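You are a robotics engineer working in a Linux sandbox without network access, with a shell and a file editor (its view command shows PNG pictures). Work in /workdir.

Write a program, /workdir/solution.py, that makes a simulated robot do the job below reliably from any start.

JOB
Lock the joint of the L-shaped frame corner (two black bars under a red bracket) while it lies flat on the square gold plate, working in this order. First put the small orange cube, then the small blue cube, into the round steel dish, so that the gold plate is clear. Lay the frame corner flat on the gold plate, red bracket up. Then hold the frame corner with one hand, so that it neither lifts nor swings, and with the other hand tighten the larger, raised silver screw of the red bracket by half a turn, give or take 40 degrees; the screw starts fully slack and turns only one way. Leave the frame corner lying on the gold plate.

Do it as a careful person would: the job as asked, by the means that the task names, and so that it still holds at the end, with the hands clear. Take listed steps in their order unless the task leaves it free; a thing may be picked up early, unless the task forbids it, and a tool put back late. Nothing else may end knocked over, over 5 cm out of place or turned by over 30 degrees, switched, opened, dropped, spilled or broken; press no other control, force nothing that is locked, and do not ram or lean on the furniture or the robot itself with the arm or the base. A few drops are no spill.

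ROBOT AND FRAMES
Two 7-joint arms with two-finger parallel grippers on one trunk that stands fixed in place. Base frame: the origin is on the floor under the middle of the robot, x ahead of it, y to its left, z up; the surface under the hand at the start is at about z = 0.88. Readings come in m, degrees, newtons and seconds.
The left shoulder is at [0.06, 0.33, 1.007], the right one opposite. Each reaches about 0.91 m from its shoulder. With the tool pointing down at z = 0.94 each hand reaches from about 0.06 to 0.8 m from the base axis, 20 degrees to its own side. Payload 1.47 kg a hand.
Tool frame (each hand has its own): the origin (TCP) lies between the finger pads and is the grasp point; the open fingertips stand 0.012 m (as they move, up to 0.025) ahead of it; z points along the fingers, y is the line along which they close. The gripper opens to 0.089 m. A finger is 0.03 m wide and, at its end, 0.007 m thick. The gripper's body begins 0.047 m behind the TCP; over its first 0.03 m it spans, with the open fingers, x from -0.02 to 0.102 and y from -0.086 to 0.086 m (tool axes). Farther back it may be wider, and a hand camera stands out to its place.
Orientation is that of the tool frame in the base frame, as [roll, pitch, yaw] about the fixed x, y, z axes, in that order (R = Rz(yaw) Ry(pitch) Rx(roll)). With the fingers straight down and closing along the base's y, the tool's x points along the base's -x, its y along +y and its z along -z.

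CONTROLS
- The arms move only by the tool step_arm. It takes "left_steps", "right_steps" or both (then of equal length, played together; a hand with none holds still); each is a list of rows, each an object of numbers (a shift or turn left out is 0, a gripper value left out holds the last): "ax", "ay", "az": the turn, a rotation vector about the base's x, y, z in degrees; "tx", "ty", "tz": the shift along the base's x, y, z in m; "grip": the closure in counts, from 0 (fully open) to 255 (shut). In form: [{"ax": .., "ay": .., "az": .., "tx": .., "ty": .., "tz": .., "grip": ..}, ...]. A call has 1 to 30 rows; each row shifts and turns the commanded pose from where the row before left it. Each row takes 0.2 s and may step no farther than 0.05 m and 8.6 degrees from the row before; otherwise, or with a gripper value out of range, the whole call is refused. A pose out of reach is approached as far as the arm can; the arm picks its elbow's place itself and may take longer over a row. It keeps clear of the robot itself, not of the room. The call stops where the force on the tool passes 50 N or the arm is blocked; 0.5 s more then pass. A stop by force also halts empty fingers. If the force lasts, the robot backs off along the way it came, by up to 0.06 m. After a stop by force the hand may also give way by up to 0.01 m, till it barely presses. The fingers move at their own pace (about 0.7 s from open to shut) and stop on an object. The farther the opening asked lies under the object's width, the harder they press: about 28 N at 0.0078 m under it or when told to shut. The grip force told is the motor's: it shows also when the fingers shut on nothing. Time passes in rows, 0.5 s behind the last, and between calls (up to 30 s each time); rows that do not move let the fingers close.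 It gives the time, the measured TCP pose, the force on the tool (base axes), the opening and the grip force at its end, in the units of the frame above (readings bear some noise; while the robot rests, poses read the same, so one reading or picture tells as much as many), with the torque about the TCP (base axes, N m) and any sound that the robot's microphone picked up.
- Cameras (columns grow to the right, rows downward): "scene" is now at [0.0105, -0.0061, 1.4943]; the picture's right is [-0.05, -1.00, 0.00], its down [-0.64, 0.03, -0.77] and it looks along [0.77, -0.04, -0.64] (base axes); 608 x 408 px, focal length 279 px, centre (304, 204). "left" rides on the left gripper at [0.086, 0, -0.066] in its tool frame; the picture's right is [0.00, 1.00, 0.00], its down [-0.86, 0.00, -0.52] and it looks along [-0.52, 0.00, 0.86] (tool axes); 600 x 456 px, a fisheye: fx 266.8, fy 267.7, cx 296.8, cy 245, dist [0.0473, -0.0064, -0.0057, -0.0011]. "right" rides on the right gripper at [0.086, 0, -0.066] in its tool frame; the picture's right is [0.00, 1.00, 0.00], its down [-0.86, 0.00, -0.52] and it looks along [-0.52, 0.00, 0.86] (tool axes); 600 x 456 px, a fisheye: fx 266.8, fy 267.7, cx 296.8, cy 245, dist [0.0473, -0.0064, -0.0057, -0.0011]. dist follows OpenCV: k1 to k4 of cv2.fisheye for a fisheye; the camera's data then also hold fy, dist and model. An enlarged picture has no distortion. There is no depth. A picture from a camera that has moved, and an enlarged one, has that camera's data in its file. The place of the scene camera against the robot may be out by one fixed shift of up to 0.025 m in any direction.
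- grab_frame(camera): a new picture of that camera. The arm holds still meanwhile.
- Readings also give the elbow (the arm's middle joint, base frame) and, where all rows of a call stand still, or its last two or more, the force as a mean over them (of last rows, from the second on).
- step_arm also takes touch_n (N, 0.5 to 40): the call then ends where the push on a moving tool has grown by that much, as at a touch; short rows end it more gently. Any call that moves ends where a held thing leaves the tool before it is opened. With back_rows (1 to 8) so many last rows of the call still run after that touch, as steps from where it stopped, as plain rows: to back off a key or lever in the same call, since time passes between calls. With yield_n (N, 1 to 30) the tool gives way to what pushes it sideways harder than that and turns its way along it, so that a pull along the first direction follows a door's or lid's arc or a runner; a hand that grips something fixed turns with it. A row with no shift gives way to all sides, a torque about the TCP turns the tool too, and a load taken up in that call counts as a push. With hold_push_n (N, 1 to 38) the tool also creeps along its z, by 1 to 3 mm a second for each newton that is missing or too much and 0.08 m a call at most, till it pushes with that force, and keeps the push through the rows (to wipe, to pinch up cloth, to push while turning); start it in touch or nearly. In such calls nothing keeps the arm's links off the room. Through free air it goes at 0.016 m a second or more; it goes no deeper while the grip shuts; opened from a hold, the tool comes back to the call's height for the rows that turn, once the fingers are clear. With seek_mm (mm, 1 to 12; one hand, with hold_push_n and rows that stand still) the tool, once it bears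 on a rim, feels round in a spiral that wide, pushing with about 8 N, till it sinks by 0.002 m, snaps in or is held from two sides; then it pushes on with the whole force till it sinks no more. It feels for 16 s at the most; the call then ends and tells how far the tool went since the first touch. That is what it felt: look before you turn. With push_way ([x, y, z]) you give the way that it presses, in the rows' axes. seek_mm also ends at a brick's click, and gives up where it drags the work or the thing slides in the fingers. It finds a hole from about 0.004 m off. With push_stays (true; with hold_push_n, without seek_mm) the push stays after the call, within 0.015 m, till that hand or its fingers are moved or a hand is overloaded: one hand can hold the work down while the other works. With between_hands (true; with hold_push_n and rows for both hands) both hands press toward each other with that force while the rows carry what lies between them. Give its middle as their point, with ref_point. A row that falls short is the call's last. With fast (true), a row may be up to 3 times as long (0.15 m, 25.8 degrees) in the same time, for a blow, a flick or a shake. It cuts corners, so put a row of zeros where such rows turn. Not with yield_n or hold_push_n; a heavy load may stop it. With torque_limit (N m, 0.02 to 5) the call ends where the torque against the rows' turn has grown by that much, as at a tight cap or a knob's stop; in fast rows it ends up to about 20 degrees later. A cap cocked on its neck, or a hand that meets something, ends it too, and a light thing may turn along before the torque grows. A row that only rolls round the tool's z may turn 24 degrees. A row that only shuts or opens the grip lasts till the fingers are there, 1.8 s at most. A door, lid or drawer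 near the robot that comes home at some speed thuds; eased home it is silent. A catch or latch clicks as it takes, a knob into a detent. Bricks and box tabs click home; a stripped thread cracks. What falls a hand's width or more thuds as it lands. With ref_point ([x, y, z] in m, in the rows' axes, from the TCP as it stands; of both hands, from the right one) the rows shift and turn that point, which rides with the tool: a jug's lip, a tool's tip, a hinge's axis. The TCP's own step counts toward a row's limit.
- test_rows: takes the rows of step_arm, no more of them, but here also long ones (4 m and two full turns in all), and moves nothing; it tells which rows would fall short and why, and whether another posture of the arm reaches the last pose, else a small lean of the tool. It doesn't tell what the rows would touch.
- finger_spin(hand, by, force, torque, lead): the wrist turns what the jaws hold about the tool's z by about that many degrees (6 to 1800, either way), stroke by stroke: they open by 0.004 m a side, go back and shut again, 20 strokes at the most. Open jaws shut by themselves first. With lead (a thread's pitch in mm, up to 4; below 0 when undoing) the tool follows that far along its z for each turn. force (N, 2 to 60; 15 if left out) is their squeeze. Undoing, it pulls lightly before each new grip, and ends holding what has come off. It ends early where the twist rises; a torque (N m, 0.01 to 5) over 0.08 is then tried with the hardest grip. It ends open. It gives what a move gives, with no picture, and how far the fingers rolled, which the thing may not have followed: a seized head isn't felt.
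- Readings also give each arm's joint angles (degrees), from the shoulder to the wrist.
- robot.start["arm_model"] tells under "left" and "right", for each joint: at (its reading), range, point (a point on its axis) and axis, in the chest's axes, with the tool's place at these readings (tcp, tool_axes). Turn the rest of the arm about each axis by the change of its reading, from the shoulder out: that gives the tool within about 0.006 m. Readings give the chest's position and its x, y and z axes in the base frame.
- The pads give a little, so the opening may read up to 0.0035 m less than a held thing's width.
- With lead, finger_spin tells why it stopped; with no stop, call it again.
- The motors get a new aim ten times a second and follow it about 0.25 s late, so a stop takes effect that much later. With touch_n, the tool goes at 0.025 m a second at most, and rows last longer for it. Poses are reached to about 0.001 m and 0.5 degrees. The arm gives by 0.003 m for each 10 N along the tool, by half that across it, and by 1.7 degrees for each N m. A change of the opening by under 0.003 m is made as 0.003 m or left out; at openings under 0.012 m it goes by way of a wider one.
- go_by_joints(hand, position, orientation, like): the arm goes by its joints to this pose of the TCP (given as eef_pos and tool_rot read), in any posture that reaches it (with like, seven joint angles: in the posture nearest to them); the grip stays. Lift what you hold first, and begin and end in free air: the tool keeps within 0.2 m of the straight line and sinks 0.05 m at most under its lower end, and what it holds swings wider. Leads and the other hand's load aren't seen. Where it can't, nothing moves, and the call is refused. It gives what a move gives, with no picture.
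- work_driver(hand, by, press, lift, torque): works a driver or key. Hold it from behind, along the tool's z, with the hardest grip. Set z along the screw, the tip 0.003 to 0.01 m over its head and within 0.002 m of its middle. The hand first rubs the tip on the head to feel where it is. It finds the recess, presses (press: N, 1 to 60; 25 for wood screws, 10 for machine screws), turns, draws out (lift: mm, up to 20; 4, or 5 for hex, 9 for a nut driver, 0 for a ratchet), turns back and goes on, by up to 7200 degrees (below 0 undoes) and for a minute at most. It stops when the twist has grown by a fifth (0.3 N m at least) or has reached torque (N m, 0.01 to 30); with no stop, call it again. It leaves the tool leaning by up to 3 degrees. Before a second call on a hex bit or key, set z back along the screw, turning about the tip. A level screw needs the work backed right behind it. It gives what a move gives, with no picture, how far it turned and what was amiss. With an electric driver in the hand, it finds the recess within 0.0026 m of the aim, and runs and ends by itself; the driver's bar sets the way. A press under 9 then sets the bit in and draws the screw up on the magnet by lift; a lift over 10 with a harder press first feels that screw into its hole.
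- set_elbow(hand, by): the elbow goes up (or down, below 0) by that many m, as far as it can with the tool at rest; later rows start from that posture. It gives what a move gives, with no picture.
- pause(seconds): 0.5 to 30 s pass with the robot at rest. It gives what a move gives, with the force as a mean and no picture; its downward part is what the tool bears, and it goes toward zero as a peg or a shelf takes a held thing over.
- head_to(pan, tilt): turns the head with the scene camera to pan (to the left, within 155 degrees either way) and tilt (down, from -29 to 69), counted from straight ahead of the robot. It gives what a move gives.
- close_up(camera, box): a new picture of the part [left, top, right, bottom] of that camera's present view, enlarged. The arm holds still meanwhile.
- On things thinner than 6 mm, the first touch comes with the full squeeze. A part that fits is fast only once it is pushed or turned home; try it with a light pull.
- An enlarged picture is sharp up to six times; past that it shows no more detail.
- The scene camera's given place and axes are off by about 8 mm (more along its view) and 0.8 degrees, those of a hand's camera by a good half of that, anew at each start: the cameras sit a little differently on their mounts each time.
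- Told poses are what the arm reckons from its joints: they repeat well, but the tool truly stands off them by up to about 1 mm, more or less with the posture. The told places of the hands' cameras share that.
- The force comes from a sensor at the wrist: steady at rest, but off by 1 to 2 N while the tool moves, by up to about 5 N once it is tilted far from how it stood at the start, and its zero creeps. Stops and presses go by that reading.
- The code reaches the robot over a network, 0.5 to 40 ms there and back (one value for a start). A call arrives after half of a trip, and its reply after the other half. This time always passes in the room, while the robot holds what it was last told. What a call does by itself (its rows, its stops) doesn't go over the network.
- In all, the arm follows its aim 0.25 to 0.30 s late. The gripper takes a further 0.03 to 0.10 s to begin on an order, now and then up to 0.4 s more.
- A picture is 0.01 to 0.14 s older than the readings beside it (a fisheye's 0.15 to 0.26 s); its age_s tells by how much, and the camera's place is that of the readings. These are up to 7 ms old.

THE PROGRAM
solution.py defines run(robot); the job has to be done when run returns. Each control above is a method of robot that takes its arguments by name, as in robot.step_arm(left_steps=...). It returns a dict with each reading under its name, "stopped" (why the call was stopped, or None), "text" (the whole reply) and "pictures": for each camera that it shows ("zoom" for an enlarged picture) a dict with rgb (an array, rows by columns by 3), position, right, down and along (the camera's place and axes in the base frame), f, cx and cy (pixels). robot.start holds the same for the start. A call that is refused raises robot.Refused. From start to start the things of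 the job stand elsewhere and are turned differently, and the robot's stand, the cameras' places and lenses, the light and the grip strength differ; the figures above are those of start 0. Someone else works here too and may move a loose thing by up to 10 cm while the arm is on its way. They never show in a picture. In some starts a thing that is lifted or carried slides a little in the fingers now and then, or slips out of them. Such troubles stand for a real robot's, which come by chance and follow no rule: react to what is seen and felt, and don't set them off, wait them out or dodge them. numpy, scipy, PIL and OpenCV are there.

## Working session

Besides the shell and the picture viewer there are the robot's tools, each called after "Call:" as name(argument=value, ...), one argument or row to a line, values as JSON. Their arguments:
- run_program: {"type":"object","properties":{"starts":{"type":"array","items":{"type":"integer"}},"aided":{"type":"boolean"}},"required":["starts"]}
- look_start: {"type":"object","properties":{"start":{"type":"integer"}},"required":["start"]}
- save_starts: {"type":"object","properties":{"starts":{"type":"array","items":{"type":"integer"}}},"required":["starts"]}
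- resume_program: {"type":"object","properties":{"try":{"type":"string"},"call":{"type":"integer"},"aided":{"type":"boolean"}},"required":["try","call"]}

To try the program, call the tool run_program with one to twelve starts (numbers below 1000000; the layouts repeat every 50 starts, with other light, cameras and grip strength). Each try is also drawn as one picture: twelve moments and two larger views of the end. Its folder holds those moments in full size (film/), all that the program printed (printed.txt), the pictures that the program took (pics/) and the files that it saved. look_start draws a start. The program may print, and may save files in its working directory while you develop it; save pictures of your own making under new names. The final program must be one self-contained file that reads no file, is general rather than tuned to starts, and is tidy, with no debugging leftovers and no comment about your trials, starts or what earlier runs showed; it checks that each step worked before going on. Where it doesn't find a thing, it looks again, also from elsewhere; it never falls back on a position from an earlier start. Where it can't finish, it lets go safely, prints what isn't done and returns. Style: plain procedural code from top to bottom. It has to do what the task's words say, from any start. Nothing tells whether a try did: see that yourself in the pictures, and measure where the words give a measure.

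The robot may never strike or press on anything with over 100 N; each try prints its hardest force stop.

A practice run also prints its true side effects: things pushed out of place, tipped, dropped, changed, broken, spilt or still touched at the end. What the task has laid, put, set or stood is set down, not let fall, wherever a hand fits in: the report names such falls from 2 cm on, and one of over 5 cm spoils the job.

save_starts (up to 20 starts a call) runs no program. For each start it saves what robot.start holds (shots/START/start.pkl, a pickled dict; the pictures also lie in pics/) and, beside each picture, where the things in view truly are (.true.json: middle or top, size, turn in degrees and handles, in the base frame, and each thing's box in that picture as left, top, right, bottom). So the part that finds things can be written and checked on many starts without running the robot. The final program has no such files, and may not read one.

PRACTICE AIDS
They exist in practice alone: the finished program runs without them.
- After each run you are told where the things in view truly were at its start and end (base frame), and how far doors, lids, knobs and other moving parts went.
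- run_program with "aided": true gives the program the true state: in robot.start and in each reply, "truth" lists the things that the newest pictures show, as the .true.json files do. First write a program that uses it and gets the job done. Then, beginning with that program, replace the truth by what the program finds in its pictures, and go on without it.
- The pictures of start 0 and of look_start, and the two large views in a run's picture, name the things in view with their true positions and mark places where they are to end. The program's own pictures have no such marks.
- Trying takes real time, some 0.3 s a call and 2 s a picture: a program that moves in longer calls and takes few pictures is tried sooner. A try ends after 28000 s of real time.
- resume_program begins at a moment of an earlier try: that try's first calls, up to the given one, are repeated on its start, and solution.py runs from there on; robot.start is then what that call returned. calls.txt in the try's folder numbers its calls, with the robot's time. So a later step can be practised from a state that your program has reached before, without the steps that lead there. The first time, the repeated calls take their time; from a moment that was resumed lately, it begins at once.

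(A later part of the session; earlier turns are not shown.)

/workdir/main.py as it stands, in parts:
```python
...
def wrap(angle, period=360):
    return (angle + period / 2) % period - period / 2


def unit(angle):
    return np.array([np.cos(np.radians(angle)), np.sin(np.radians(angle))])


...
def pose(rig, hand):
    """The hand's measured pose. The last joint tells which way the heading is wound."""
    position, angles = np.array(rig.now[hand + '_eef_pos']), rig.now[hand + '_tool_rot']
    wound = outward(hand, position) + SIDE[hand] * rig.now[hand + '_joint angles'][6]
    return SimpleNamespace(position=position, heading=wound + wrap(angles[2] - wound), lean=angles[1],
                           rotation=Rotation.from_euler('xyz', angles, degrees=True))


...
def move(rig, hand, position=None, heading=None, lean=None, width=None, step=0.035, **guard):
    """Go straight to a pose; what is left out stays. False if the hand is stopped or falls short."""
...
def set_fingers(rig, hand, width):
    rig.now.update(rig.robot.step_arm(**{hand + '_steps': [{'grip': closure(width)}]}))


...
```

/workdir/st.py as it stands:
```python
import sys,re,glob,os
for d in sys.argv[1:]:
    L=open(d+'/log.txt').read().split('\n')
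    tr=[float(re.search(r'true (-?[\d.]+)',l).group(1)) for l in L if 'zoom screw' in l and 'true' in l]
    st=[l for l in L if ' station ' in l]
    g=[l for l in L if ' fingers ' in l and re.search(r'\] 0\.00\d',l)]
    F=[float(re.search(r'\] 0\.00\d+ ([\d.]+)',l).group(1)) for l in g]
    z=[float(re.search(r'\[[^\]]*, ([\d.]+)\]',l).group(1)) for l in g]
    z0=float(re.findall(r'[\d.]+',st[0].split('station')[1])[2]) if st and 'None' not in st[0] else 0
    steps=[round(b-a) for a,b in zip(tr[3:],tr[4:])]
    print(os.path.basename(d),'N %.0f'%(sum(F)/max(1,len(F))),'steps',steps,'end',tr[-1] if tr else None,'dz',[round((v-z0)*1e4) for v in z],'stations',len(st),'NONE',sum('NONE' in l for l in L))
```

Call:
run_program(
  starts=[4,8,9,10,11,12,13,14,15,16,17,18],
  aided=true,
)

```text
start 4: the program ran to its end; ended at 346 s after 232 calls; force stops 0; side effects: none; picture: runs/030_start4/film.png
truly, at the start (base frame, m): orange test cube middle [0.47, -0.03, 0.891], turned -90.0 degrees; steel parts dish middle [0.631, -0.03, 0.901], turned 136.0 degrees; blue test cube middle [0.43, 0.03, 0.891], turned -90.0 degrees; frame corner middle [0.428, -0.234, 0.889], turned 21.0 degrees; gold build plate top [0.45, 0.0, 0.881], turned -90.0 degrees; frame corner screw middle [0.418, -0.271, 0.902], turned to -0.0 degrees (shut 0.0, open 1440.0); gold build plate middle [0.45, 0.0, 0.881], turned -90.0 degrees; spares case latch middle [0.606, -0.33, 0.965], slid to 0.0 (shut 0.0, open 0.026); spares case lid middle [0.666, -0.373, 0.977], turned to -0.0 degrees (shut 0.0, open 96.0)
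truly, at the end (base frame, m): orange test cube middle [0.653, -0.018, 0.904], turned -153.0 degrees; steel parts dish middle [0.631, -0.03, 0.901], turned 136.0 degrees; blue test cube middle [0.61, -0.04, 0.904], turned -62.0 degrees; frame corner middle [0.449, -0.002, 0.891], turned -179.0 degrees; gold build plate top [0.45, 0.0, 0.881], turned -90.0 degrees; frame corner screw middle [0.47, 0.03, 0.903], turned to 180.3 degrees (shut 0.0, open 1440.0); spares case latch middle [0.606, -0.33, 0.965], slid to 0.0 (shut 0.0, open 0.026); glass wash jar middle [0.59, 0.42, 0.925], turned -90.0 degrees; spares case lid middle [0.666, -0.373, 0.977], turned to -0.0 degrees (shut 0.0, open 96.0); wire brush middle [0.59, 0.64, 0.9], turned -87.0 degrees
truly, parts that move: frame corner screw turns from 0 (shut) to 1440 (open) degrees: -0 at the start, -0 to 180.3 on the way, 180.3 at the end; spares case latch slides from 0 (shut) to 26 (open) mm: 0 at the start, 0 to 0 on the way, 0 at the end; spares case lid turns from 0 (shut) to 96 (open) degrees: -0 at the start, -0 to -0 on the way, -0 at the end; filament dryer dial turns from 0 (shut) to 180 (open) degrees: 0 at the start, 0 to 0 on the way, 0 at the end; printer door turns from 0 (shut) to 100 (open) degrees: 57.1 at the start, 57.1 to 57.1 on the way, 57.1 at the end
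Done: the screw is tightened by 181 degrees.

start 8: the program ran to its end; ended at 192 s after 120 calls; force stops 0; side effects: none; picture: runs/030_start8/film.png
truly, at the start (base frame, m): orange test cube middle [0.42, 0.02, 0.891], turned -90.0 degrees; steel parts dish middle [0.572, 0.07, 0.901], turned 169.0 degrees; blue test cube middle [0.38, 0.08, 0.891], turned -90.0 degrees; frame corner middle [0.294, -0.251, 0.889], turned 105.0 degrees; gold build plate top [0.4, 0.05, 0.881], turned -90.0 degrees; frame corner screw middle [0.33, -0.264, 0.902], turned to 0.0 degrees (shut 0.0, open 1440.0); gold build plate middle [0.4, 0.05, 0.881], turned -90.0 degrees; spares case latch middle [0.556, -0.28, 0.965], slid to 0.0 (shut 0.0, open 0.026); spares case lid middle [0.616, -0.323, 0.977], turned to -0.0 degrees (shut 0.0, open 96.0); spares case middle [0.614, -0.321, 0.924], turned -125.0 degrees
truly, at the end (base frame, m): orange test cube middle [0.49, 0.067, 0.89], turned 3.0 degrees; steel parts dish middle [0.572, 0.07, 0.901], turned 169.0 degrees; blue test cube middle [0.38, 0.08, 0.891], turned -90.0 degrees; frame corner middle [0.294, -0.251, 0.889], turned 105.0 degrees; gold build plate top [0.4, 0.05, 0.881], turned -90.0 degrees; frame corner screw middle [0.33, -0.264, 0.902], turned to 0.0 degrees (shut 0.0, open 1440.0); spares case latch middle [0.556, -0.28, 0.965], slid to 0.0 (shut 0.0, open 0.026); glass wash jar middle [0.54, 0.47, 0.925], turned -90.0 degrees; spares case lid middle [0.616, -0.323, 0.977], turned to -0.0 degrees (shut 0.0, open 96.0); spares case middle [0.614, -0.321, 0.924], turned -125.0 degrees; wire brush middle [0.54, 0.69, 0.9], turned -87.0 degrees
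truly, parts that move: frame corner screw turns from 0 (shut) to 1440 (open) degrees: 0 at the start, 0 to 0 on the way, 0 at the end; spares case latch slides from 0 (shut) to 26 (open) mm: 0 at the start, 0 to 0 on the way, 0 at the end; spares case lid turns from 0 (shut) to 96 (open) degrees: -0 at the start, -0 to -0 on the way, -0 at the end; filament dryer dial turns from 0 (shut) to 180 (open) degrees: 0 at the start, 0 to 0 on the way, 0 at the end
51 !! STOP stopped in row 5 (left hand): the held thing left the tool; the commanded pose is now the measured one
Stopped: the orange cube is not in the dish. Not done: put the orange cube into the dish; put the blue cube into the dish; lay the

start 9: the program ran to its end; ended at 394 s after 286 calls; force stops 0; side effects: none; picture: runs/030_start9/film.png
truly, at the start (base frame, m): orange test cube middle [0.47, -0.03, 0.891], turned -90.0 degrees; steel parts dish middle [0.647, 0.021, 0.901], turned -64.0 degrees; blue test cube middle [0.43, 0.03, 0.891], turned -90.0 degrees; frame corner middle [0.36, -0.262, 0.889], turned 124.0 degrees; gold build plate top [0.45, 0.0, 0.881], turned -90.0 degrees; frame corner screw middle [0.398, -0.263, 0.902], turned to 0.0 degrees (shut 0.0, open 1440.0); gold build plate middle [0.45, 0.0, 0.881], turned -90.0 degrees; spares case latch middle [0.606, -0.33, 0.965], slid to 0.0 (shut 0.0, open 0.026); spares case lid middle [0.666, -0.373, 0.977], turned to -0.0 degrees (shut 0.0, open 96.0)
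truly, at the end (base frame, m): orange test cube middle [0.67, 0.011, 0.904], turned -118.0 degrees; steel parts dish middle [0.647, 0.021, 0.901], turned -64.0 degrees; blue test cube middle [0.626, 0.033, 0.904], turned -118.0 degrees; frame corner middle [0.452, 0.002, 0.891], turned -179.0 degrees; gold build plate top [0.45, 0.0, 0.881], turned -90.0 degrees; frame corner screw middle [0.474, 0.034, 0.903], turned to 176.0 degrees (shut 0.0, open 1440.0); spares case latch middle [0.606, -0.33, 0.965], slid to 0.0 (shut 0.0, open 0.026); glass wash jar middle [0.59, 0.42, 0.925], turned -90.0 degrees; spares case lid middle [0.666, -0.373, 0.977], turned to -0.0 degrees (shut 0.0, open 96.0); wire brush middle [0.59, 0.64, 0.9], turned -87.0 degrees
truly, parts that move: frame corner screw turns from 0 (shut) to 1440 (open) degrees: 0 at the start, 0 to 176 on the way, 176 at the end; spares case latch slides from 0 (shut) to 26 (open) mm: 0 at the start, 0 to 0 on the way, 0 at the end; spares case lid turns from 0 (shut) to 96 (open) degrees: -0 at the start, -0 to -0 on the way, -0 at the end; filament dryer dial turns from 0 (shut) to 180 (open) degrees: 0 at the start, 0 to 0 on the way, 0 at the end
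Done: the screw is tightened by 176 degrees.

start 10: the program ran to its end; ended at 371 s after 225 calls; force stops 0; side effects: none; picture: runs/030_start10/film.png
truly, at the start (base frame, m): orange test cube middle [0.47, 0.02, 0.891], turned -90.0 degrees; steel parts dish middle [0.594, -0.021, 0.901], turned -175.0 degrees; blue test cube middle [0.43, 0.08, 0.891], turned -90.0 degrees; frame corner middle [0.385, -0.353, 0.889], turned -113.0 degrees; gold build plate top [0.45, 0.05, 0.881], turned -90.0 degrees; frame corner screw middle [0.365, -0.321, 0.902], turned to 0.0 degrees (shut 0.0, open 1440.0); gold build plate middle [0.45, 0.05, 0.881], turned -90.0 degrees; spares case latch middle [0.606, -0.28, 0.965], slid to 0.0 (shut 0.0, open 0.026); spares case lid middle [0.666, -0.323, 0.977], turned to -0.0 degrees (shut 0.0, open 96.0)
truly, at the end (base frame, m): orange test cube middle [0.615, -0.035, 0.904], turned -123.0 degrees; steel parts dish middle [0.594, -0.021, 0.901], turned -175.0 degrees; blue test cube middle [0.573, -0.007, 0.904], turned -123.0 degrees; frame corner middle [0.451, 0.053, 0.891], turned -179.0 degrees; gold build plate top [0.45, 0.05, 0.881], turned -90.0 degrees; frame corner screw middle [0.473, 0.084, 0.903], turned to 187.3 degrees (shut 0.0, open 1440.0); spares case latch middle [0.606, -0.28, 0.965], slid to 0.0 (shut 0.0, open 0.026); glass wash jar middle [0.59, 0.47, 0.925], turned -90.0 degrees; spares case lid middle [0.666, -0.323, 0.977], turned to -0.0 degrees (shut 0.0, open 96.0)
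truly, parts that move: frame corner screw turns from 0 (shut) to 1440 (open) degrees: 0 at the start, 0 to 187.3 on the way, 187.3 at the end; spares case latch slides from 0 (shut) to 26 (open) mm: 0 at the start, 0 to 0 on the way, 0 at the end; spares case lid turns from 0 (shut) to 96 (open) degrees: -0 at the start, -0 to -0 on the way, -0 at the end; filament dryer dial turns from 0 (shut) to 180 (open) degrees: 0 at the start, 0 to 0 on the way, 0 at the end; printer door turns from 0 (shut) to 100 (open) degrees: 57.1 at the start, 57.1 to 57.1 on the way, 57.1 at the end
Done: the screw is tightened by 187 degrees.

start 11: the program ran to its end; ended at 291 s after 190 calls; force stops 0; side effects: none; picture: runs/030_start11/film.png
truly, at the start (base frame, m): orange test cube middle [0.52, 0.07, 0.891], turned -90.0 degrees; steel parts dish middle [0.684, 0.067, 0.901], turned 109.0 degrees; blue test cube middle [0.48, 0.13, 0.891], turned -90.0 degrees; frame corner middle [0.426, -0.15, 0.889], turned -164.0 degrees; gold build plate top [0.5, 0.1, 0.881], turned -90.0 degrees; gold build plate middle [0.5, 0.1, 0.881], turned -90.0 degrees; spares case latch middle [0.656, -0.23, 0.965], slid to 0.0 (shut 0.0, open 0.026); spares case lid middle [0.716, -0.273, 0.977], turned to -0.0 degrees (shut 0.0, open 96.0)
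truly, at the end (base frame, m): orange test cube middle [0.708, 0.057, 0.904], turned -23.0 degrees; steel parts dish middle [0.684, 0.067, 0.901], turned 109.0 degrees; blue test cube middle [0.663, 0.077, 0.904], turned -113.0 degrees; frame corner middle [0.498, 0.1, 0.891], turned 180.0 degrees; gold build plate top [0.5, 0.1, 0.881], turned -90.0 degrees; frame corner screw middle [0.52, 0.131, 0.903], turned to 183.8 degrees (shut 0.0, open 1440.0); glass wash jar middle [0.64, 0.52, 0.925], turned -90.0 degrees
truly, parts that move: spares case latch slides from 0 (shut) to 26 (open) mm: 0 at the start, 0 to 0 on the way, 0 at the end; spares case lid turns from 0 (shut) to 96 (open) degrees: -0 at the start, -0 to -0 on the way, -0 at the end; frame corner screw turns from 0 (shut) to 1440 (open) degrees: -0 at the start, -0 to 183.8 on the way, 183.8 at the end; filament dryer dial turns from 0 (shut) to 180 (open) degrees: 0 at the start, 0 to 0 on the way, 0 at the end
Done: the screw is tightened by 183 degrees.

start 12: the program ran to its end; ended at 328 s after 207 calls; force stops 0; side effects: none; picture: runs/030_start12/film.png
truly, at the start (base frame, m): orange test cube middle [0.52, 0.02, 0.891], turned -90.0 degrees; steel parts dish middle [0.699, 0.069, 0.901], turned 159.0 degrees; blue test cube middle [0.48, 0.08, 0.891], turned -90.0 degrees; frame corner middle [0.492, -0.117, 0.889], turned -20.0 degrees; gold build plate top [0.5, 0.05, 0.881], turned -90.0 degrees; spares case latch middle [0.656, -0.28, 0.965], slid to 0.0 (shut 0.0, open 0.026); gold build plate middle [0.5, 0.05, 0.881], turned -90.0 degrees; spares case lid middle [0.716, -0.323, 0.977], turned to -0.0 degrees (shut 0.0, open 96.0)
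truly, at the end (base frame, m): orange test cube middle [0.726, 0.059, 0.904], turned -22.0 degrees; steel parts dish middle [0.699, 0.069, 0.901], turned 159.0 degrees; blue test cube middle [0.676, 0.079, 0.904], turned -112.0 degrees; frame corner middle [0.502, 0.051, 0.891], turned 180.0 degrees; gold build plate top [0.5, 0.05, 0.881], turned -90.0 degrees; frame corner screw middle [0.524, 0.082, 0.903], turned to 179.4 degrees (shut 0.0, open 1440.0); glass wash jar middle [0.64, 0.47, 0.925], turned -90.0 degrees; spares case latch middle [0.656, -0.28, 0.965], slid to 0.0 (shut 0.0, open 0.026)
truly, parts that move: spares case latch slides from 0 (shut) to 26 (open) mm: 0 at the start, 0 to 0 on the way, 0 at the end; spares case lid turns from 0 (shut) to 96 (open) degrees: -0 at the start, -0 to -0 on the way, -0 at the end; frame corner screw turns from 0 (shut) to 1440 (open) degrees: 0 at the start, 0 to 179.4 on the way, 179.4 at the end; filament dryer dial turns from 0 (shut) to 180 (open) degrees: 0 at the start, 0 to 0 on the way, 0 at the end
Done: the screw is tightened by 180 degrees.

start 13: the program ran to its end; ended at 1709 s after 1433 calls; force stops 0; side effects: none; picture: runs/030_start13/film.png
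truly, at the start (base frame, m): orange test cube middle [0.52, -0.03, 0.891], turned -90.0 degrees; steel parts dish middle [0.659, -0.069, 0.901], turned 102.0 degrees; blue test cube middle [0.48, 0.03, 0.891], turned -90.0 degrees; frame corner middle [0.373, -0.086, 0.889], turned -83.0 degrees; gold build plate top [0.5, 0.0, 0.881], turned -90.0 degrees; frame corner screw middle [0.339, -0.068, 0.902], turned to 0.0 degrees (shut 0.0, open 1440.0); gold build plate middle [0.5, 0.0, 0.881], turned -90.0 degrees; spares case latch middle [0.656, -0.33, 0.965], slid to 0.0 (shut 0.0, open 0.026)
truly, at the end (base frame, m): orange test cube middle [0.683, -0.059, 0.904], turned -67.0 degrees; steel parts dish middle [0.659, -0.069, 0.901], turned 102.0 degrees; blue test cube middle [0.637, -0.08, 0.904], turned -66.0 degrees; frame corner middle [0.503, 0.003, 0.891], turned -176.0 degrees; gold build plate top [0.501, 0.005, 0.881], turned -88.0 degrees; frame corner screw middle [0.523, 0.036, 0.903], turned to 116.5 degrees (shut 0.0, open 1440.0); spares case latch middle [0.656, -0.33, 0.965], slid to 0.0 (shut 0.0, open 0.026); glass wash jar middle [0.64, 0.42, 0.925], turned -90.0 degrees
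truly, parts that move: frame corner screw turns from 0 (shut) to 1440 (open) degrees: 0 at the start, 0 to 116.5 on the way, 116.5 at the end; spares case latch slides from 0 (shut) to 26 (open) mm: 0 at the start, 0 to 0 on the way, 0 at the end; spares case lid turns from 0 (shut) to 96 (open) degrees: -0 at the start, -0 to -0 on the way, -0 at the end; filament dryer dial turns from 0 (shut) to 180 (open) degrees: 0 at the start, 0 to 0 on the way, 0 at the end
1404 !! STOP stopped in row 1 (left hand): the held thing left the tool; the commanded pose is now the measured one
Stopped: the screw has turned by 116 degrees only. Not done: tighten the screw; check the result

start 14: the program ran to its end; ended at 305 s after 190 calls; force stops 0; side effects: none; picture: runs/030_start14/film.png
truly, at the start (base frame, m): orange test cube middle [0.47, 0.02, 0.891], turned -90.0 degrees; steel parts dish middle [0.65, 0.156, 0.901], turned -157.0 degrees; blue test cube middle [0.43, 0.08, 0.891], turned -90.0 degrees; frame corner middle [0.611, -0.058, 0.889], turned -13.0 degrees; gold build plate top [0.45, 0.05, 0.881], turned -90.0 degrees; spares case latch middle [0.606, -0.28, 0.965], slid to 0.0 (shut 0.0, open 0.026); gold build plate middle [0.45, 0.05, 0.881], turned -90.0 degrees; spares case lid middle [0.666, -0.323, 0.977], turned to -0.0 degrees (shut 0.0, open 96.0); spares case middle [0.664, -0.321, 0.924], turned -125.0 degrees
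truly, at the end (base frame, m): orange test cube middle [0.673, 0.149, 0.904], turned -16.0 degrees; steel parts dish middle [0.65, 0.156, 0.901], turned -157.0 degrees; blue test cube middle [0.628, 0.162, 0.904], turned -106.0 degrees; frame corner middle [0.449, 0.046, 0.891], turned 180.0 degrees; gold build plate top [0.45, 0.05, 0.881], turned -90.0 degrees; frame corner screw middle [0.471, 0.077, 0.903], turned to 174.7 degrees (shut 0.0, open 1440.0); spares case latch middle [0.606, -0.28, 0.965], slid to 0.0 (shut 0.0, open 0.026); glass wash jar middle [0.59, 0.47, 0.925], turned -90.0 degrees; spares case lid middle [0.666, -0.323, 0.977], turned to -0.0 degrees (shut 0.0, open 96.0)
truly, parts that move: spares case latch slides from 0 (shut) to 26 (open) mm: 0 at the start, 0 to 0 on the way, 0 at the end; spares case lid turns from 0 (shut) to 96 (open) degrees: -0 at the start, -0 to -0 on the way, -0 at the end; frame corner screw turns from 0 (shut) to 1440 (open) degrees: 0 at the start, 0 to 174.7 on the way, 174.7 at the end; filament dryer dial turns from 0 (shut) to 180 (open) degrees: 0 at the start, 0 to 0 on the way, 0 at the end; filament dryer lid turns from 0 (shut) to 105 (open) degrees: -0 at the start, -0 to -0 on the way, -0 at the end
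Done: the screw is tightened by 174 degrees.

start 15: the program ran to its end; ended at 280 s after 188 calls; force stops 0; side effects: none; picture: runs/030_start15/film.png
truly, at the start (base frame, m): orange test cube middle [0.47, 0.02, 0.891], turned -90.0 degrees; steel parts dish middle [0.611, 0.067, 0.901], turned 175.0 degrees; blue test cube middle [0.43, 0.08, 0.891], turned -90.0 degrees; frame corner middle [0.308, 0.031, 0.889], turned -91.0 degrees; gold build plate top [0.45, 0.05, 0.881], turned -90.0 degrees; frame corner screw middle [0.278, 0.054, 0.902], turned to -0.0 degrees (shut 0.0, open 1440.0); gold build plate middle [0.45, 0.05, 0.881], turned -90.0 degrees; spares case latch middle [0.606, -0.28, 0.965], slid to 0.0 (shut 0.0, open 0.026); spares case lid middle [0.666, -0.323, 0.977], turned to -0.0 degrees (shut 0.0, open 96.0)
truly, at the end (base frame, m): orange test cube middle [0.635, 0.057, 0.904], turned -115.0 degrees; steel parts dish middle [0.611, 0.067, 0.901], turned 175.0 degrees; blue test cube middle [0.588, 0.078, 0.904], turned -116.0 degrees; frame corner middle [0.449, 0.051, 0.891], turned -180.0 degrees; gold build plate top [0.45, 0.05, 0.881], turned -90.0 degrees; frame corner screw middle [0.471, 0.082, 0.903], turned to 178.4 degrees (shut 0.0, open 1440.0); spares case latch middle [0.606, -0.28, 0.965], slid to 0.0 (shut 0.0, open 0.026); glass wash jar middle [0.59, 0.47, 0.925], turned -90.0 degrees; spares case lid middle [0.666, -0.323, 0.977], turned to -0.0 degrees (shut 0.0, open 96.0)
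truly, parts that move: frame corner screw turns from 0 (shut) to 1440 (open) degrees: -0 at the start, -0 to 178.4 on the way, 178.4 at the end; spares case latch slides from 0 (shut) to 26 (open) mm: 0 at the start, 0 to 0 on the way, 0 at the end; spares case lid turns from 0 (shut) to 96 (open) degrees: -0 at the start, -0 to -0 on the way, -0 at the end; filament dryer dial turns from 0 (shut) to 180 (open) degrees: 0 at the start, 0 to 0 on the way, 0 at the end
Done: the screw is tightened by 179 degrees.

start 16: the program ran to its end; ended at 317 s after 208 calls; force stops 0; side effects: none; picture: runs/030_start16/film.png
truly, at the start (base frame, m): orange test cube middle [0.42, 0.02, 0.891], turned -90.0 degrees; steel parts dish middle [0.54, -0.062, 0.901], turned 91.0 degrees; blue test cube middle [0.38, 0.08, 0.891], turned -90.0 degrees; frame corner middle [0.343, -0.247, 0.889], turned 34.0 degrees; gold build plate top [0.4, 0.05, 0.881], turned -90.0 degrees; frame corner screw middle [0.343, -0.285, 0.902], turned to 0.0 degrees (shut 0.0, open 1440.0); gold build plate middle [0.4, 0.05, 0.881], turned -90.0 degrees; spares case latch middle [0.556, -0.28, 0.965], slid to 0.0 (shut 0.0, open 0.026); spares case lid middle [0.616, -0.323, 0.977], turned to -0.0 degrees (shut 0.0, open 96.0); spares case middle [0.614, -0.321, 0.924], turned -125.0 degrees
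truly, at the end (base frame, m): orange test cube middle [0.562, -0.049, 0.904], turned -61.0 degrees; steel parts dish middle [0.54, -0.062, 0.901], turned 91.0 degrees; blue test cube middle [0.52, -0.074, 0.904], turned -151.0 degrees; frame corner middle [0.402, 0.05, 0.891], turned -180.0 degrees; gold build plate top [0.4, 0.05, 0.881], turned -90.0 degrees; frame corner screw middle [0.424, 0.082, 0.903], turned to 182.1 degrees (shut 0.0, open 1440.0); spares case latch middle [0.556, -0.28, 0.965], slid to 0.0 (shut 0.0, open 0.026); glass wash jar middle [0.54, 0.47, 0.925], turned -90.0 degrees; spares case lid middle [0.616, -0.323, 0.977], turned to -0.0 degrees (shut 0.0, open 96.0); spares case middle [0.614, -0.321, 0.924], turned -125.0 degrees; wire brush middle [0.54, 0.69, 0.9], turned -87.0 degrees
truly, parts that move: frame corner screw turns from 0 (shut) to 1440 (open) degrees: 0 at the start, 0 to 182.1 on the way, 182.1 at the end; spares case latch slides from 0 (shut) to 26 (open) mm: 0 at the start, 0 to 0 on the way, 0 at the end; spares case lid turns from 0 (shut) to 96 (open) degrees: -0 at the start, -0 to -0 on the way, -0 at the end; side camera turns from -40 (shut) to 40 (open) degrees: -0 at the start, -0 to -0 on the way, -0 at the end; filament dryer dial turns from 0 (shut) to 180 (open) degrees: 0 at the start, 0 to 0 on the way, 0 at the end; printer door turns from 0 (shut) to 100 (open) degrees: 57.1 at the start, 57.1 to 57.1 on the way, 57.1 at the end
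Done: the screw is tightened by 182 degrees.

start 17: the program ran to its end; ended at 359 s after 245 calls; force stops 0; side effects: none; picture: runs/030_start17/film.png
truly, at the start (base frame, m): orange test cube middle [0.52, 0.02, 0.891], turned -90.0 degrees; steel parts dish middle [0.674, 0.098, 0.901], turned 97.0 degrees; blue test cube middle [0.48, 0.08, 0.891], turned -90.0 degrees; frame corner middle [0.472, -0.133, 0.889], turned -177.0 degrees; gold build plate top [0.5, 0.05, 0.881], turned -90.0 degrees; gold build plate middle [0.5, 0.05, 0.881], turned -90.0 degrees; spares case latch middle [0.656, -0.28, 0.965], slid to 0.0 (shut 0.0, open 0.026); spares case lid middle [0.716, -0.323, 0.977], turned to -0.0 degrees (shut 0.0, open 96.0)
truly, at the end (base frame, m): orange test cube middle [0.701, 0.088, 0.904], turned -21.0 degrees; steel parts dish middle [0.674, 0.098, 0.901], turned 97.0 degrees; blue test cube middle [0.65, 0.107, 0.904], turned -111.0 degrees; frame corner middle [0.499, 0.048, 0.891], turned -179.0 degrees; gold build plate top [0.5, 0.05, 0.881], turned -90.0 degrees; frame corner screw middle [0.521, 0.079, 0.903], turned to 173.4 degrees (shut 0.0, open 1440.0); glass wash jar middle [0.64, 0.47, 0.925], turned -90.0 degrees; spares case latch middle [0.656, -0.28, 0.965], slid to 0.0 (shut 0.0, open 0.026)
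truly, parts that move: spares case latch slides from 0 (shut) to 26 (open) mm: 0 at the start, 0 to 0 on the way, 0 at the end; spares case lid turns from 0 (shut) to 96 (open) degrees: -0 at the start, -0 to -0 on the way, -0 at the end; frame corner screw turns from 0 (shut) to 1440 (open) degrees: -0 at the start, -0 to 173.4 on the way, 173.4 at the end; filament dryer dial turns from 0 (shut) to 180 (open) degrees: 0 at the start, 0 to 0 on the way, 0 at the end; filament dryer lid turns from 0 (shut) to 105 (open) degrees: -0 at the start, -0 to -0 on the way, -0 at the end
119 !! STOP stopped in row 4 (right hand): the held thing left the tool; the commanded pose is now the measured one
Done: the screw is tightened by 174 degrees.

start 18: the program ran to its end; ended at 295 s after 190 calls; force stops 0; side effects: none; picture: runs/030_start18/film.png
truly, at the start (base frame, m): orange test cube middle [0.47, 0.02, 0.891], turned -90.0 degrees; steel parts dish middle [0.602, 0.078, 0.901], turned -175.0 degrees; blue test cube middle [0.43, 0.08, 0.891], turned -90.0 degrees; frame corner middle [0.437, -0.218, 0.889], turned 44.0 degrees; gold build plate top [0.45, 0.05, 0.881], turned -90.0 degrees; frame corner screw middle [0.443, -0.256, 0.902], turned to -0.0 degrees (shut 0.0, open 1440.0); gold build plate middle [0.45, 0.05, 0.881], turned -90.0 degrees; spares case latch middle [0.606, -0.28, 0.965], slid to 0.0 (shut 0.0, open 0.026); spares case lid middle [0.666, -0.323, 0.977], turned to -0.0 degrees (shut 0.0, open 96.0)
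truly, at the end (base frame, m): orange test cube middle [0.625, 0.068, 0.904], turned -114.0 degrees; steel parts dish middle [0.602, 0.078, 0.901], turned -175.0 degrees; blue test cube middle [0.581, 0.089, 0.904], turned -115.0 degrees; frame corner middle [0.452, 0.051, 0.891], turned -180.0 degrees; gold build plate top [0.45, 0.05, 0.881], turned -90.0 degrees; frame corner screw middle [0.473, 0.083, 0.903], turned to 182.7 degrees (shut 0.0, open 1440.0); spares case latch middle [0.606, -0.28, 0.965], slid to 0.0 (shut 0.0, open 0.026); glass wash jar middle [0.59, 0.47, 0.925], turned -90.0 degrees; spares case lid middle [0.666, -0.323, 0.977], turned to -0.0 degrees (shut 0.0, open 96.0)
truly, parts that move: frame corner screw turns from 0 (shut) to 1440 (open) degrees: -0 at the start, -0 to 182.7 on the way, 182.7 at the end; spares case latch slides from 0 (shut) to 26 (open) mm: 0 at the start, 0 to 0 on the way, 0 at the end; spares case lid turns from 0 (shut) to 96 (open) degrees: -0 at the start, -0 to -0 on the way, -0 at the end; filament dryer dial turns from 0 (shut) to 180 (open) degrees: 0 at the start, 0 to 0 on the way, 0 at the end; printer door turns from 0 (shut) to 100 (open) degrees: 57.1 at the start, 57.1 to 57.1 on the way, 57.1 at the end
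Done: the screw is tightened by 183 degrees.
```

```bash
cd /workdir; python3 st.py runs/030_start{4,9,10,11,12,13,14,15,16,17,18} | cut -c1-900; sed -n '/^48/,$p' runs/030_start8/log.txt | cut -c1-200 | head -40
```

```text
030_start4 N 22 steps [23, 21, 22, 22, 27, 26, 25, 16] end 180.3 dz [1, 1, 1, -3, -3, -2, 0, 2] stations 1 NONE 1
030_start9 N 23 steps [10, 9, 9, 9, 8, 9, 8, 8, 10, 13, 6, 10, 10, 10, 8, 12, 9, 4, 6, 7] end 176.0 dz [0, 3, -2, -2, 1, 3, -1, 3, 2, 0, -3, 2, -1, 1, 6, -4, 4, -4, 1, 4] stations 1 NONE 1
030_start10 N 28 steps [42, 39, 42, 42, 22] end 187.3 dz [5, 4, 4, 0, -1] stations 1 NONE 1
030_start11 N 28 steps [46, 46, 46, 46] end 183.8 dz [-2, -5, 3, -1] stations 1 NONE 1
030_start12 N 28 steps [45, 44, 46, 44] end 179.4 dz [-3, 0, 0, -6] stations 1 NONE 1
030_start13 N 21 steps [1, 1, 1, 1, 1, 1, 1, 1, 0, 1, 0, 0, 1, 1, 0, 1, 0, 1, 1, 1, 0, 0, 0, 0, 1, 1, 1, 1, 1, 0, 0, 0, 0, 0, 0, 0, 0, 0, 0, 1, 0, 1, 1, 1, 1, 1, 0, 1, 1, 0, 0, 0, 0, 1, 0, 1, 1, 0, 1, 0, 1, 1, 1, 0, 0, 0, 1, 0, 1, 1, 1, 0, 0, 0, 1, 1, 0, 0, 1, 0, 0, 1, 1, 1, 0, 0, 0, 1, 1, 1, 1, 1, 0, 1, 1, 1, 0, 0, 0, 0, 0, 0, 1, 0, 1, 1, 1, 0, 1, 1, 1, 1, 1, 1, 1, 1, 0, 1, 1, 1, 1, 0, 1, 0, 1, 0, 1, 0, 1, 0, 0, 0, 1, 1, 1, 0, 0, 0, 1, 1, 0, 1, 0, 1, 1, 1, 0, 1, 1, 1, 0, 1, 1, 1, 1, 1, 1, 0, 1, 0, 0, 0, 0, 0, 0, 1, 0, 1, 0, 1, 0, 0, 1, 0, 1, 0, 1, 0, 1, 1, 1, 0, 1, 0, 0, 1, 0, 0, 1, 1, 0, 1, 1, 1] end 116.0 dz [6, 2, 1, -4, 1, -3, -2, -2, -6, -1, -3, -4, 2, -2, 1, -2, -2, 1, 0, 0, 0, -2, -3, -4, 4, -3, 0, 2, 2, 4, 1, -2, 5, 4, 5, 2, -1, 0, 5, 4, 3, 3, 4, 7, -2, 1, 3, 7, 1, 6, 3, 3, 7, 6, 4, 4, 4, 2, 2, 1, 2, 2, 0, -1, 1, -2, 3, -2, 0, -1, -1, 1, -4, -2, -3, -2, -4, 0, -2, -2, -3, -4, 0,
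030_start14 N 28 steps [42, 43, 45, 44] end 174.7 dz [1, 4, -2, 3] stations 1 NONE 1
030_start15 N 27 steps [44, 44, 45, 45] end 178.4 dz [0, 2, 0, 0] stations 1 NONE 1
030_start16 N 28 steps [46, 45, 46, 46] end 182.1 dz [0, 2, 1, -4] stations 1 NONE 0
030_start17 N 22 steps [18, 13, 18, 27, 17, 26, 26, 28] end 173.4 dz [2, -4, -5, 1, -4, -2, 1, -4] stations 1 NONE 1
030_start18 N 28 steps [45, 45, 46, 46] end 182.7 dz [3, -3, -1, 3] stations 1 NONE 1
```

```bash
cd /workdir && grep -n -m12 -E "station|zoom screw|fingers" runs/030_start13/log.txt | cut -c1-200; tail -32 runs/030_start13/log.txt | cut -c1-200; echo; tail -42 runs/030_start8/log.txt | cut -c1-200
```

```text
45:  131_zoom screw OK  m 1.04 q 1.89 d 0.19 [0.5237 0.0296 0.4389] err [-1.3 -0.4] true 0.0 turned 0.0
46:  134_zoom screw OK  m 0.54 q 1.67 d 0.22 [0.5249 0.028  0.0667] err [-0.1 -2. ] true 0.0 turned 0.0
47:  137_zoom screw OK  m 1.19 q 1.91 d 0.16 [ 0.5238  0.0287 59.9798] err [-1.2 -1.3] true 0.0 turned 0.0
49:140 station [0.5252 0.0295 0.9261] [0.525, 0.029, 0.9261]
50:  142_zoom screw OK  m 1.35 q 1.95 d 0.18 [0.5248 0.0299 0.4293] err [ 0.8 -0.1] true 0.0 turned 0.0
51:144 fingers [0.5252, 0.0297, 0.9267] 0.0084 20.4 F [0.1, 0.9, 0.7] holder 0.0151 [-0.7, -1.5, 0.4] [0.06, 0.04, -0.03]
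52:146 fingers [0.5255, 0.0296, 0.9264] 0.0175 0.3 F [-0.2, -0.7, 0.4] holder 0.0151 [-0.4, -0.5, 0.5] [0.08, 0.05, 0.04]
53:  148_zoom screw OK  m 1.05 q 1.92 d 0.22 [0.5248 0.03   0.2376] err [ 0.8 -0. ] true 0.6 turned 0.0
54:150 fingers [0.5251, 0.0297, 0.9263] 0.0084 21.2 F [0.2, 0.3, 0.6] holder 0.0149 [-0.5, -1.3, 0.3] [0.04, 0.05, -0.03]
55:152 fingers [0.5253, 0.0296, 0.9265] 0.0175 0.1 F [-0.5, -0.1, 0.1] holder 0.0149 [-0.4, -0.5, 0.2] [0.07, 0.05, 0.03]
56:  154_zoom screw OK  m 1.03 q 1.91 d 0.22 [ 0.5249  0.03   -0.4121] err [ 0.9 -1. ] true 1.6 turned 0.2
57:156 fingers [0.5255, 0.0299, 0.9262] 0.0084 20.8 F [0.0, 1.0, 0.2] holder 0.0149 [-0.7, -1.3, 0.3] [0.05, 0.03, -0.03]
  1357_zoom screw OK  m 1.10 q 1.93 d 0.22 [0.5249 0.0273 7.851 ] err [ 0.9 -0.7] true 113.2 turned 112.2
1359 fingers [0.5249, 0.0276, 0.9268] 0.0084 21.3 F [-0.2, -0.6, -0.4] holder 0.0149 [0.0, 0.0, 0.1] [-0.02, 0.01, 0.02]
1361 fingers [0.5251, 0.0271, 0.9267] 0.0175 0.0 F [0.2, -0.6, 0.0] holder 0.0149 [-0.2, 0.0, 0.0] [0.0, -0.01, 0.03]
  1363_zoom screw OK  m 1.10 q 1.93 d 0.22 [ 0.525   0.0273 67.3717] err [ 1.  -0.7] true 113.7 turned 113.3
1365 fingers [0.5247, 0.0274, 0.9267] 0.0084 21.2 F [0.5, -0.9, -0.2] holder 0.0149 [-0.4, -0.3, 0.0] [0.01, -0.03, 0.04]
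1367 fingers [0.5249, 0.0271, 0.9267] 0.0175 0.1 F [0.3, -0.4, -0.4] holder 0.0149 [-0.4, -0.1, -0.2] [0.01, -0.05, 0.03]
  1369_zoom screw OK  m 1.09 q 1.92 d 0.22 [0.525  0.0272 7.0493] err [ 1.  -0.8] true 114.3 turned 113.8
1371 fingers [0.5246, 0.0276, 0.9265] 0.0084 21.0 F [-0.1, -0.5, 0.7] holder 0.0149 [-0.4, -0.5, 0.0] [0.01, -0.06, 0.01]
1373 fingers [0.5246, 0.0271, 0.9263] 0.0175 0.0 F [0.2, -0.5, -0.2] holder 0.0149 [-0.2, -0.2, 0.0] [-0.01, -0.04, 0.0]
  1375_zoom screw OK  m 1.10 q 1.92 d 0.22 [0.5249 0.027  5.7914] err [ 0.9 -1. ] true 115.4 turned 114.1
1377 fingers [0.5249, 0.0274, 0.9259] 0.0084 20.8 F [0.0, -0.5, 0.1] holder 0.0149 [-0.4, -0.7, 0.1] [0.02, -0.02, -0.01]
1379 fingers [0.5246, 0.0272, 0.9262] 0.0175 0.1 F [-0.2, -0.8, -0.1] holder 0.0149 [-0.5, 0.0, -0.1] [-0.02, -0.05, 0.0]
  1381_zoom screw OK  m 1.09 q 1.92 d 0.22 [ 0.5248  0.0273 65.1609] err [ 0.8 -0.7] true 116.0 turned 115.4
1383 fingers [0.5245, 0.0275, 0.9263] 0.0084 21.0 F [-0.3, -0.7, -0.4] holder 0.0149 [-0.3, -0.2, -0.1] [-0.01, -0.02, 0.02]
1385 fingers [0.5246, 0.0273, 0.9264] 0.0175 0.2 F [0.1, -0.9, -0.2] holder 0.0149 [-0.4, -0.1, 0.0] [-0.01, -0.06, 0.02]
  1393_left gold plate OK  m 0.49 c 0.71 [0.5032 0.0032] 2.6 err [ 2.2 -1.8] yaw 0.6
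  1396_left frame corner OK  m 0.64 c 0.93 [ 0.5042 -0.0053] 181.9 err [ 1.2 -1.3] yaw 0.9
  1399_left frame corner OK  m 0.64 c 0.95 [ 0.504  -0.0052] 181.6 err [ 1.  -1.2] yaw 0.6
1402 take_hold left ['frame corner'] -> True [0.483, 0.0258, 0.9127] h 2 l -15 w 0.0151 21.2 F [-0.3, -0.4, 0.0] T [0.02, -0.07, 0.02] elb 1.21
1403 !! carry left ['frame corner'] -> False [0.4843, 0.0261, 0.9291] h 2 l -15 w 0.0151 0.1 F [-0.1, -0.2, -0.1] T [0.02, -0.03, 0.01] elb 1.21
1403 lower left [] -> 0.898086605753091 [0.4843, 0.0261, 0.9291] h 2 l -15 w 0.0151 0.1 F [-0.1, -0.2, -0.1] T [0.02, -0.03, 0.01] elb 1.21
1404 !! STOP stopped in row 1 (left hand): the held thing left the tool; the commanded pose is now the measured one
  1408_left gold plate OK  m 0.49 c 0.71 [0.503  0.0032] 3.4 err [ 2.  -1.8] yaw 1.4
  1411_left frame corner OK  m 0.63 c 0.93 [ 0.5044 -0.005 ] 182.9 err [ 1.4 -1. ] yaw 0.9
  1414_left frame corner OK  m 0.63 c 0.95 [ 0.5042 -0.005 ] 182.8 err [ 1.2 -1. ] yaw 0.8
1417 take_hold left ['frame corner'] -> True [0.4833, 0.025, 0.9132] h 3 l -15 w 0.0151 21.2 F [-0.2, -0.1, -0.2] T [-0.02, -0.06, 0.02] elb 1.20
1424 lower left [] -> 0.8822283031354432 [0.4818, 0.0334, 0.9132] h 4 l -15 w 0.0149 20.9 F [-0.1, -0.2, 0.1] T [0.01, -0.02, 0.01] elb 1.20
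  1429_left gold plate OK  m 0.46 c 0.71 [0.5038 0.0028] 2.6 err [ 2.8 -2.2] yaw 0.6
  1432_left frame corner OK  m 0.63 c 0.93 [0.5039 0.0022] 184.3 err [ 0.9 -0.8] yaw 0.3
Stopped: the screw has turned by 116 degrees only. Not done: tighten the screw; check the result
1432 lower right [] -> 1.1214 [0.28, -0.4004, 1.1494] h -0 l 0 w 0.0888 0.0 F [-0.3, -0.6, -0.1] T [0.11, -0.03, 0.02] elb 1.24
1432 lower left [] -> 1.0113218100902195 [0.5149, 0.0391, 1.0394] h -33 l 0 w 0.0888 0.1 F [-0.1, -0.1, -0.1] T [0.02, -0.01, 0.01] elb 1.24

  014_left orange cube OK  m 0.94 c 0.99 [0.4235 0.019 ] -0.3 err [ 3.5 -1. ] yaw -0.3
  017_left orange cube OK  m 0.94 c 0.98 [0.4195 0.0251] -0.7 err [-0.5  5.1] yaw -0.7
  020_left orange cube OK  m 0.83 c 0.99 [0.418  0.0239] 0.1 err [-2.   3.9] yaw 0.1
  mount [ 3.2  1.3 -3.3 -0.7 -2.1 -1.4] [0.4214 0.0221] miss 0.12
  024_right orange cube OK  m 0.94 c 0.98 [0.4186 0.0257] -0.4 err [-1.4  5.7] yaw -0.4
  027_right orange cube OK  m 0.92 c 0.98 [0.4186 0.0257] -0.5 err [-1.4  5.7] yaw -0.5
  030_right orange cube OK  m 0.94 c 0.98 [0.4145 0.0197] -0.7 err [-5.5 -0.3] yaw -0.7
  033_right orange cube OK  m 0.93 c 0.97 [0.425  0.0222] 89.4 err [5.  2.2] yaw -0.6
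  036_right orange cube OK  m 0.85 c 0.99 [0.4236 0.0229] -0.0 err [3.6 2.9] yaw -0.0
  mount [ 4.2  2.  -1.9  3.8 -2.3  4.3] [0.4198 0.0209] miss 0.20
  040_left steel dish OK  m 0.81 c 0.84 [0.5729 0.0722] 7.5 err [0.9 2.2] yaw 0.0
  043_left orange cube OK  m 0.92 c 0.98 [0.4215 0.0217] -0.2 err [1.5 1.7] yaw -0.2
  046_left orange cube OK  m 0.86 c 1.00 [0.422  0.0216] 89.6 err [2.  1.6] yaw -0.4
49 take_hold left ['orange cube'] -> True [0.4135, 0.0221, 0.9123] h -0 l -20 w 0.0199 27.6 F [0.2, 0.1, -0.1] T [-0.01, 0.03, 0.01] elb 1.30
51 !! STOP stopped in row 5 (left hand): the held thing left the tool; the commanded pose is now the measured one
51 !! carry left ['orange cube'] -> False [0.488, 0.0693, 0.9601] h -18 l -20 w 0.0 23.3 F [0.0, 0.2, 0.0] T [-0.02, 0.01, 0.0] elb 1.30
51 lower left [] -> 0.9285169595080387 [0.488, 0.0693, 0.9601] h -18 l -20 w 0.0 23.3 F [0.0, 0.2, 0.0] T [-0.02, 0.01, 0.0] elb 1.30
  056_left steel dish OK  m 0.85 c 0.85 [0.5728 0.0725] 2.3 err [0.8 2.5] yaw 0.0
  059_left orange cube OK  m 0.47 c 0.50 [0.492  0.0681] 89.4 err [2.  1.1] yaw -3.6 TILT 90
  062_left orange cube OK  m 0.74 c 0.97 [0.4914 0.0677] 2.9 err [1.4 0.7] yaw -0.1 TILT 90
65 take_hold left ['orange cube'] -> False [0.4913, 0.0766, 0.9997] h -87 l -20 w 0.046 0.1 F [0.1, -0.3, -0.4] T [0.02, 0.02, 0.01] elb 1.30
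  068_left steel dish OK  m 0.85 c 0.85 [0.573  0.0724] 3.0 err [1.  2.4] yaw 0.0
  071_left orange cube OK  m 0.49 c 0.52 [0.492  0.0679] 87.0 err [2.  0.9] yaw -6.0 TILT 90
  074_left orange cube OK  m 0.74 c 0.96 [0.4915 0.0675] 4.2 err [1.5 0.5] yaw 1.2 TILT 90
77 take_hold left ['orange cube'] -> False [0.4912, 0.076, 1.0001] h -86 l -20 w 0.0451 0.1 F [-0.1, -0.4, -0.1] T [0.04, 0.01, 0.01] elb 1.30
  080_left steel dish OK  m 0.85 c 0.84 [0.5729 0.0721] 12.2 err [0.9 2.1] yaw 0.0
  083_left orange cube OK  m 0.49 c 0.51 [0.4922 0.0678] -2.3 err [2.2 0.8] yaw -5.3 TILT 90
  086_left orange cube OK  m 0.75 c 0.96 [0.4913 0.0678] 3.2 err [1.3 0.8] yaw 0.2 TILT 90
89 take_hold left ['orange cube'] -> False [0.49, 0.0763, 1.0002] h -87 l -20 w 0.0451 0.0 F [0.2, -0.6, -0.2] T [0.06, 0.06, 0.0] elb 1.30
  092_left steel dish OK  m 0.85 c 0.85 [0.5729 0.0723] 2.1 err [0.9 2.3] yaw 0.0
  095_left orange cube OK  m 0.50 c 0.52 [0.4926 0.0682] 90.2 err [2.6 1.2] yaw -2.8 TILT 90
  098_left orange cube OK  m 0.74 c 0.96 [0.4911 0.0675] 92.9 err [1.1 0.5] yaw -0.1 TILT 90
101 take_hold left ['orange cube'] -> False [0.4903, 0.0766, 0.9998] h -87 l -20 w 0.0456 0.0 F [0.2, -0.1, -0.1] T [0.0, 0.04, 0.0] elb 1.30
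  104_left steel dish OK  m 0.85 c 0.85 [0.573  0.0721] 12.1 err [1.  2.1] yaw 0.0
  107_left orange cube OK  m 0.49 c 0.51 [0.4916 0.0681] -2.9 err [1.6 1.1] yaw -5.9 TILT 90
  110_left orange cube OK  m 0.74 c 0.97 [0.4911 0.0675] 3.9 err [1.1 0.5] yaw 0.9 TILT 90
113 take_hold left ['orange cube'] -> False [0.4903, 0.0765, 0.9999] h -86 l -20 w 0.0449 0.1 F [0.0, -0.2, -0.1] T [0.02, 0.02, 0.01] elb 1.30
  116_left steel dish OK  m 0.85 c 0.84 [0.573  0.0725] 2.8 err [1.  2.5] yaw 0.0
  119_left orange cube OK  m 0.49 c 0.51 [0.4919 0.068 ] -3.1 err [1.9 1. ] yaw -6.1 TILT 90
Stopped: the orange cube is not in the dish. Not done: put the orange cube into the dish; put the blue cube into the dish; lay the frame corner on the plate; tighten the screw; check the result
119 lower right [] -> 1.121795902512543 [0.279, -0.4002, 1.1499] h 0 l -0 w 0.0888 0.1 F [-0.3, 0.1, 0.1] T [-0.01, -0.05, 0.0] elb 1.23
119 lower left [] -> 1.0131738589132224 [0.4661, 0.0832, 1.0412] h -31 l 0 w 0.0888 0.0 F [0.2, -0.1, -0.1] T [0.01, 0.03, 0.01] elb 1.30
```

```bash
cd /workdir && cat > exp3.py <<'EOF'

def run(robot):
    rig = SimpleNamespace(robot=robot, now=dict(robot.start), at={}, mount={}, turned=0)
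    rig.now.update(robot.pause(seconds=0.5))
    def ang():
        r=robot.grab_frame(camera='right')
        return [t['now'] for t in r['truth'] if t['name']=='frame corner screw'][0]
    def st(rows,**kw): rig.now.update(robot.step_arm(right_steps=rows, **kw))
    def shut(): set_fingers(rig,'right',0)
    station=np.array([0.5251,0.0297,0.9262])
    def row(h,az=0,cant=0,lean=0,x=0,y=0,z=0):
        w=cant*unit(h)+lean*unit(h+90); s=x*unit(h)+y*unit(h+90)
        return dict(az=az,ax=w[0],ay=w[1],tx=s[0],ty=s[1],tz=z)
    def stroke(h,pre=None,**kw):
        shut()
        if pre: st([row(h,**pre)],ref_point=[0,0,-0.023])
        st([row(h-12,-24,**kw),row(h-36,-24,**kw)],fast=True,ref_point=[0,0,-0.023])
        f=rig.now['right_wrist_force']; w=rig.now['right_gripper_width']
        set_fingers(rig,'right',0.018)
        return f,w
    a=ang()
    for name,phi,pre,kw in (('base',55,None,{}),('phi52',52,None,{}),('phi58',58,None,{}),('phi 3',3,None,{}),
          ('dyn cant+',55,None,dict(cant=3)),('dyn cant-',55,None,dict(cant=-3)),
          ('dyn z+',55,None,dict(z=0.001)),('dyn y',55,None,dict(y=0.003)),('dyn x',55,None,dict(x=0.003)),
          ('pre y',55,dict(y=0.005),{}),('pre x',55,dict(x=0.005),{})):
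      out=[]
      for k in range(2):
        h=24+wrap(phi-a-24,60)
        move(rig,'right',station,h,0); move(rig,'right',(station+pose(rig,'right').position)/2,h,0)
        f=stroke(h,pre,**kw)
        b=ang(); out.append('%.1f %s'%(b-a,f)); a=b
      print(name,out,rig.now['left_eef_pos'])
EOF
cat main.py exp3.py > solution.py
```

```text
(no output)
```

Call:
resume_program(
  try="030_start13",
  call=142,
  aided=true,
)

```text
start 13: the program crashed; ended at 296 s after 57 calls; force stops 0; side effects: frame corner is still touched; picture: runs/031_start13/film.png
truly, at the start (base frame, m): orange test cube middle [0.52, -0.03, 0.891], turned -90.0 degrees; steel parts dish middle [0.659, -0.069, 0.901], turned 102.0 degrees; blue test cube middle [0.48, 0.03, 0.891], turned -90.0 degrees; frame corner middle [0.373, -0.086, 0.889], turned -83.0 degrees; gold build plate top [0.5, 0.0, 0.881], turned -90.0 degrees; frame corner screw middle [0.339, -0.068, 0.902], turned to 0.0 degrees (shut 0.0, open 1440.0); gold build plate middle [0.5, 0.0, 0.881], turned -90.0 degrees; spares case latch middle [0.656, -0.33, 0.965], slid to 0.0 (shut 0.0, open 0.026)
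truly, at the end (base frame, m): orange test cube middle [0.683, -0.059, 0.904], turned -67.0 degrees; steel parts dish middle [0.659, -0.069, 0.901], turned 102.0 degrees; blue test cube middle [0.637, -0.08, 0.904], turned -66.0 degrees; frame corner middle [0.503, -0.001, 0.891], turned -180.0 degrees; gold build plate top [0.5, 0.0, 0.881], turned -90.0 degrees; frame corner screw middle [0.524, 0.03, 0.903], turned to 5.5 degrees (shut 0.0, open 1440.0); gold build plate middle [0.5, 0.0, 0.881], turned -90.0 degrees; white test cube middle [0.838, -0.06, 0.89], turned -65.0 degrees; spares case latch middle [0.656, -0.33, 0.965], slid to 0.0 (shut 0.0, open 0.026); filament dryer cord middle [0.909, 0.091, 0.891]; glass wash jar middle [0.64, 0.42, 0.925], turned -90.0 degrees; filament dryer dial middle [0.854, 0.28, 0.923], turned to 0.0 degrees (shut 0.0, open 180.0); spares case middle [0.714, -0.371, 0.924], turned -125.0 degrees; spares case lid middle [0.716, -0.373, 0.977], turned to -0.0 degrees (shut 0.0, open 96.0); filament dryer plug middle [0.962, 0.12, 0.925], turned 0.0 degrees; battery charger middle [0.964, -0.06, 0.901], turned -90.0 degrees
truly, parts that move: frame corner screw turns from 0 (shut) to 1440 (open) degrees: 0 at the start, 0 to 5.5 on the way, 5.5 at the end; spares case latch slides from 0 (shut) to 26 (open) mm: 0 at the start, 0 to 0 on the way, 0 at the end; spares case lid turns from 0 (shut) to 96 (open) degrees: -0 at the start, -0 to -0 on the way, -0 at the end; filament dryer dial turns from 0 (shut) to 180 (open) degrees: 0 at the start, 0 to 0 on the way, 0 at the end
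base ['0.4 ([0.5, 0.6, 2.3], 0.0084)', '0.5 ([-0.3, -0.7, 0.5], 0.0084)'] [0.4455, 0.0298, 0.9121]
phi52 ['0.4 ([-0.3, 0.7, 0.4], 0.0084)', '0.4 ([-0.9, -0.3, 0.7], 0.0084)'] [0.4455, 0.0298, 0.9123]
phi58 ['0.8 ([-0.4, -0.1, 0.4], 0.0084)', '1.3 ([-0.1, 0.1, 0.1], 0.0084)'] [0.4455, 0.0298, 0.9121]
phi 3 ['0.7 ([-1.3, 0.4, 0.2], 0.0084)', '0.9 ([-0.9, -0.3, 0.8], 0.0084)'] [0.4455, 0.0298, 0.9121]
Traceback (most recent call last):
  File "solution.py", line 802, in run
    move(rig,'right',station,h,0); move(rig,'right',(station+pose(rig,'right').position)/2,h,0)
    ~~~~^^^^^^^^^^^^^^^^^^^^^^^^^
  File "solution.py", line 349, in move
    rig.now.update(rig.robot.step_arm(**{hand + '_steps': rows[first:first + 30]}, **guard))
                   ~~~~~~~~~~~~~~~~~~^^^^^^^^^^^^^^^^^^^^^^^^^^^^^^^^^^^^^^^^^^^^^^^^^^^^^^
Refused: row 1 steps farther than a row can; nothing moved
```

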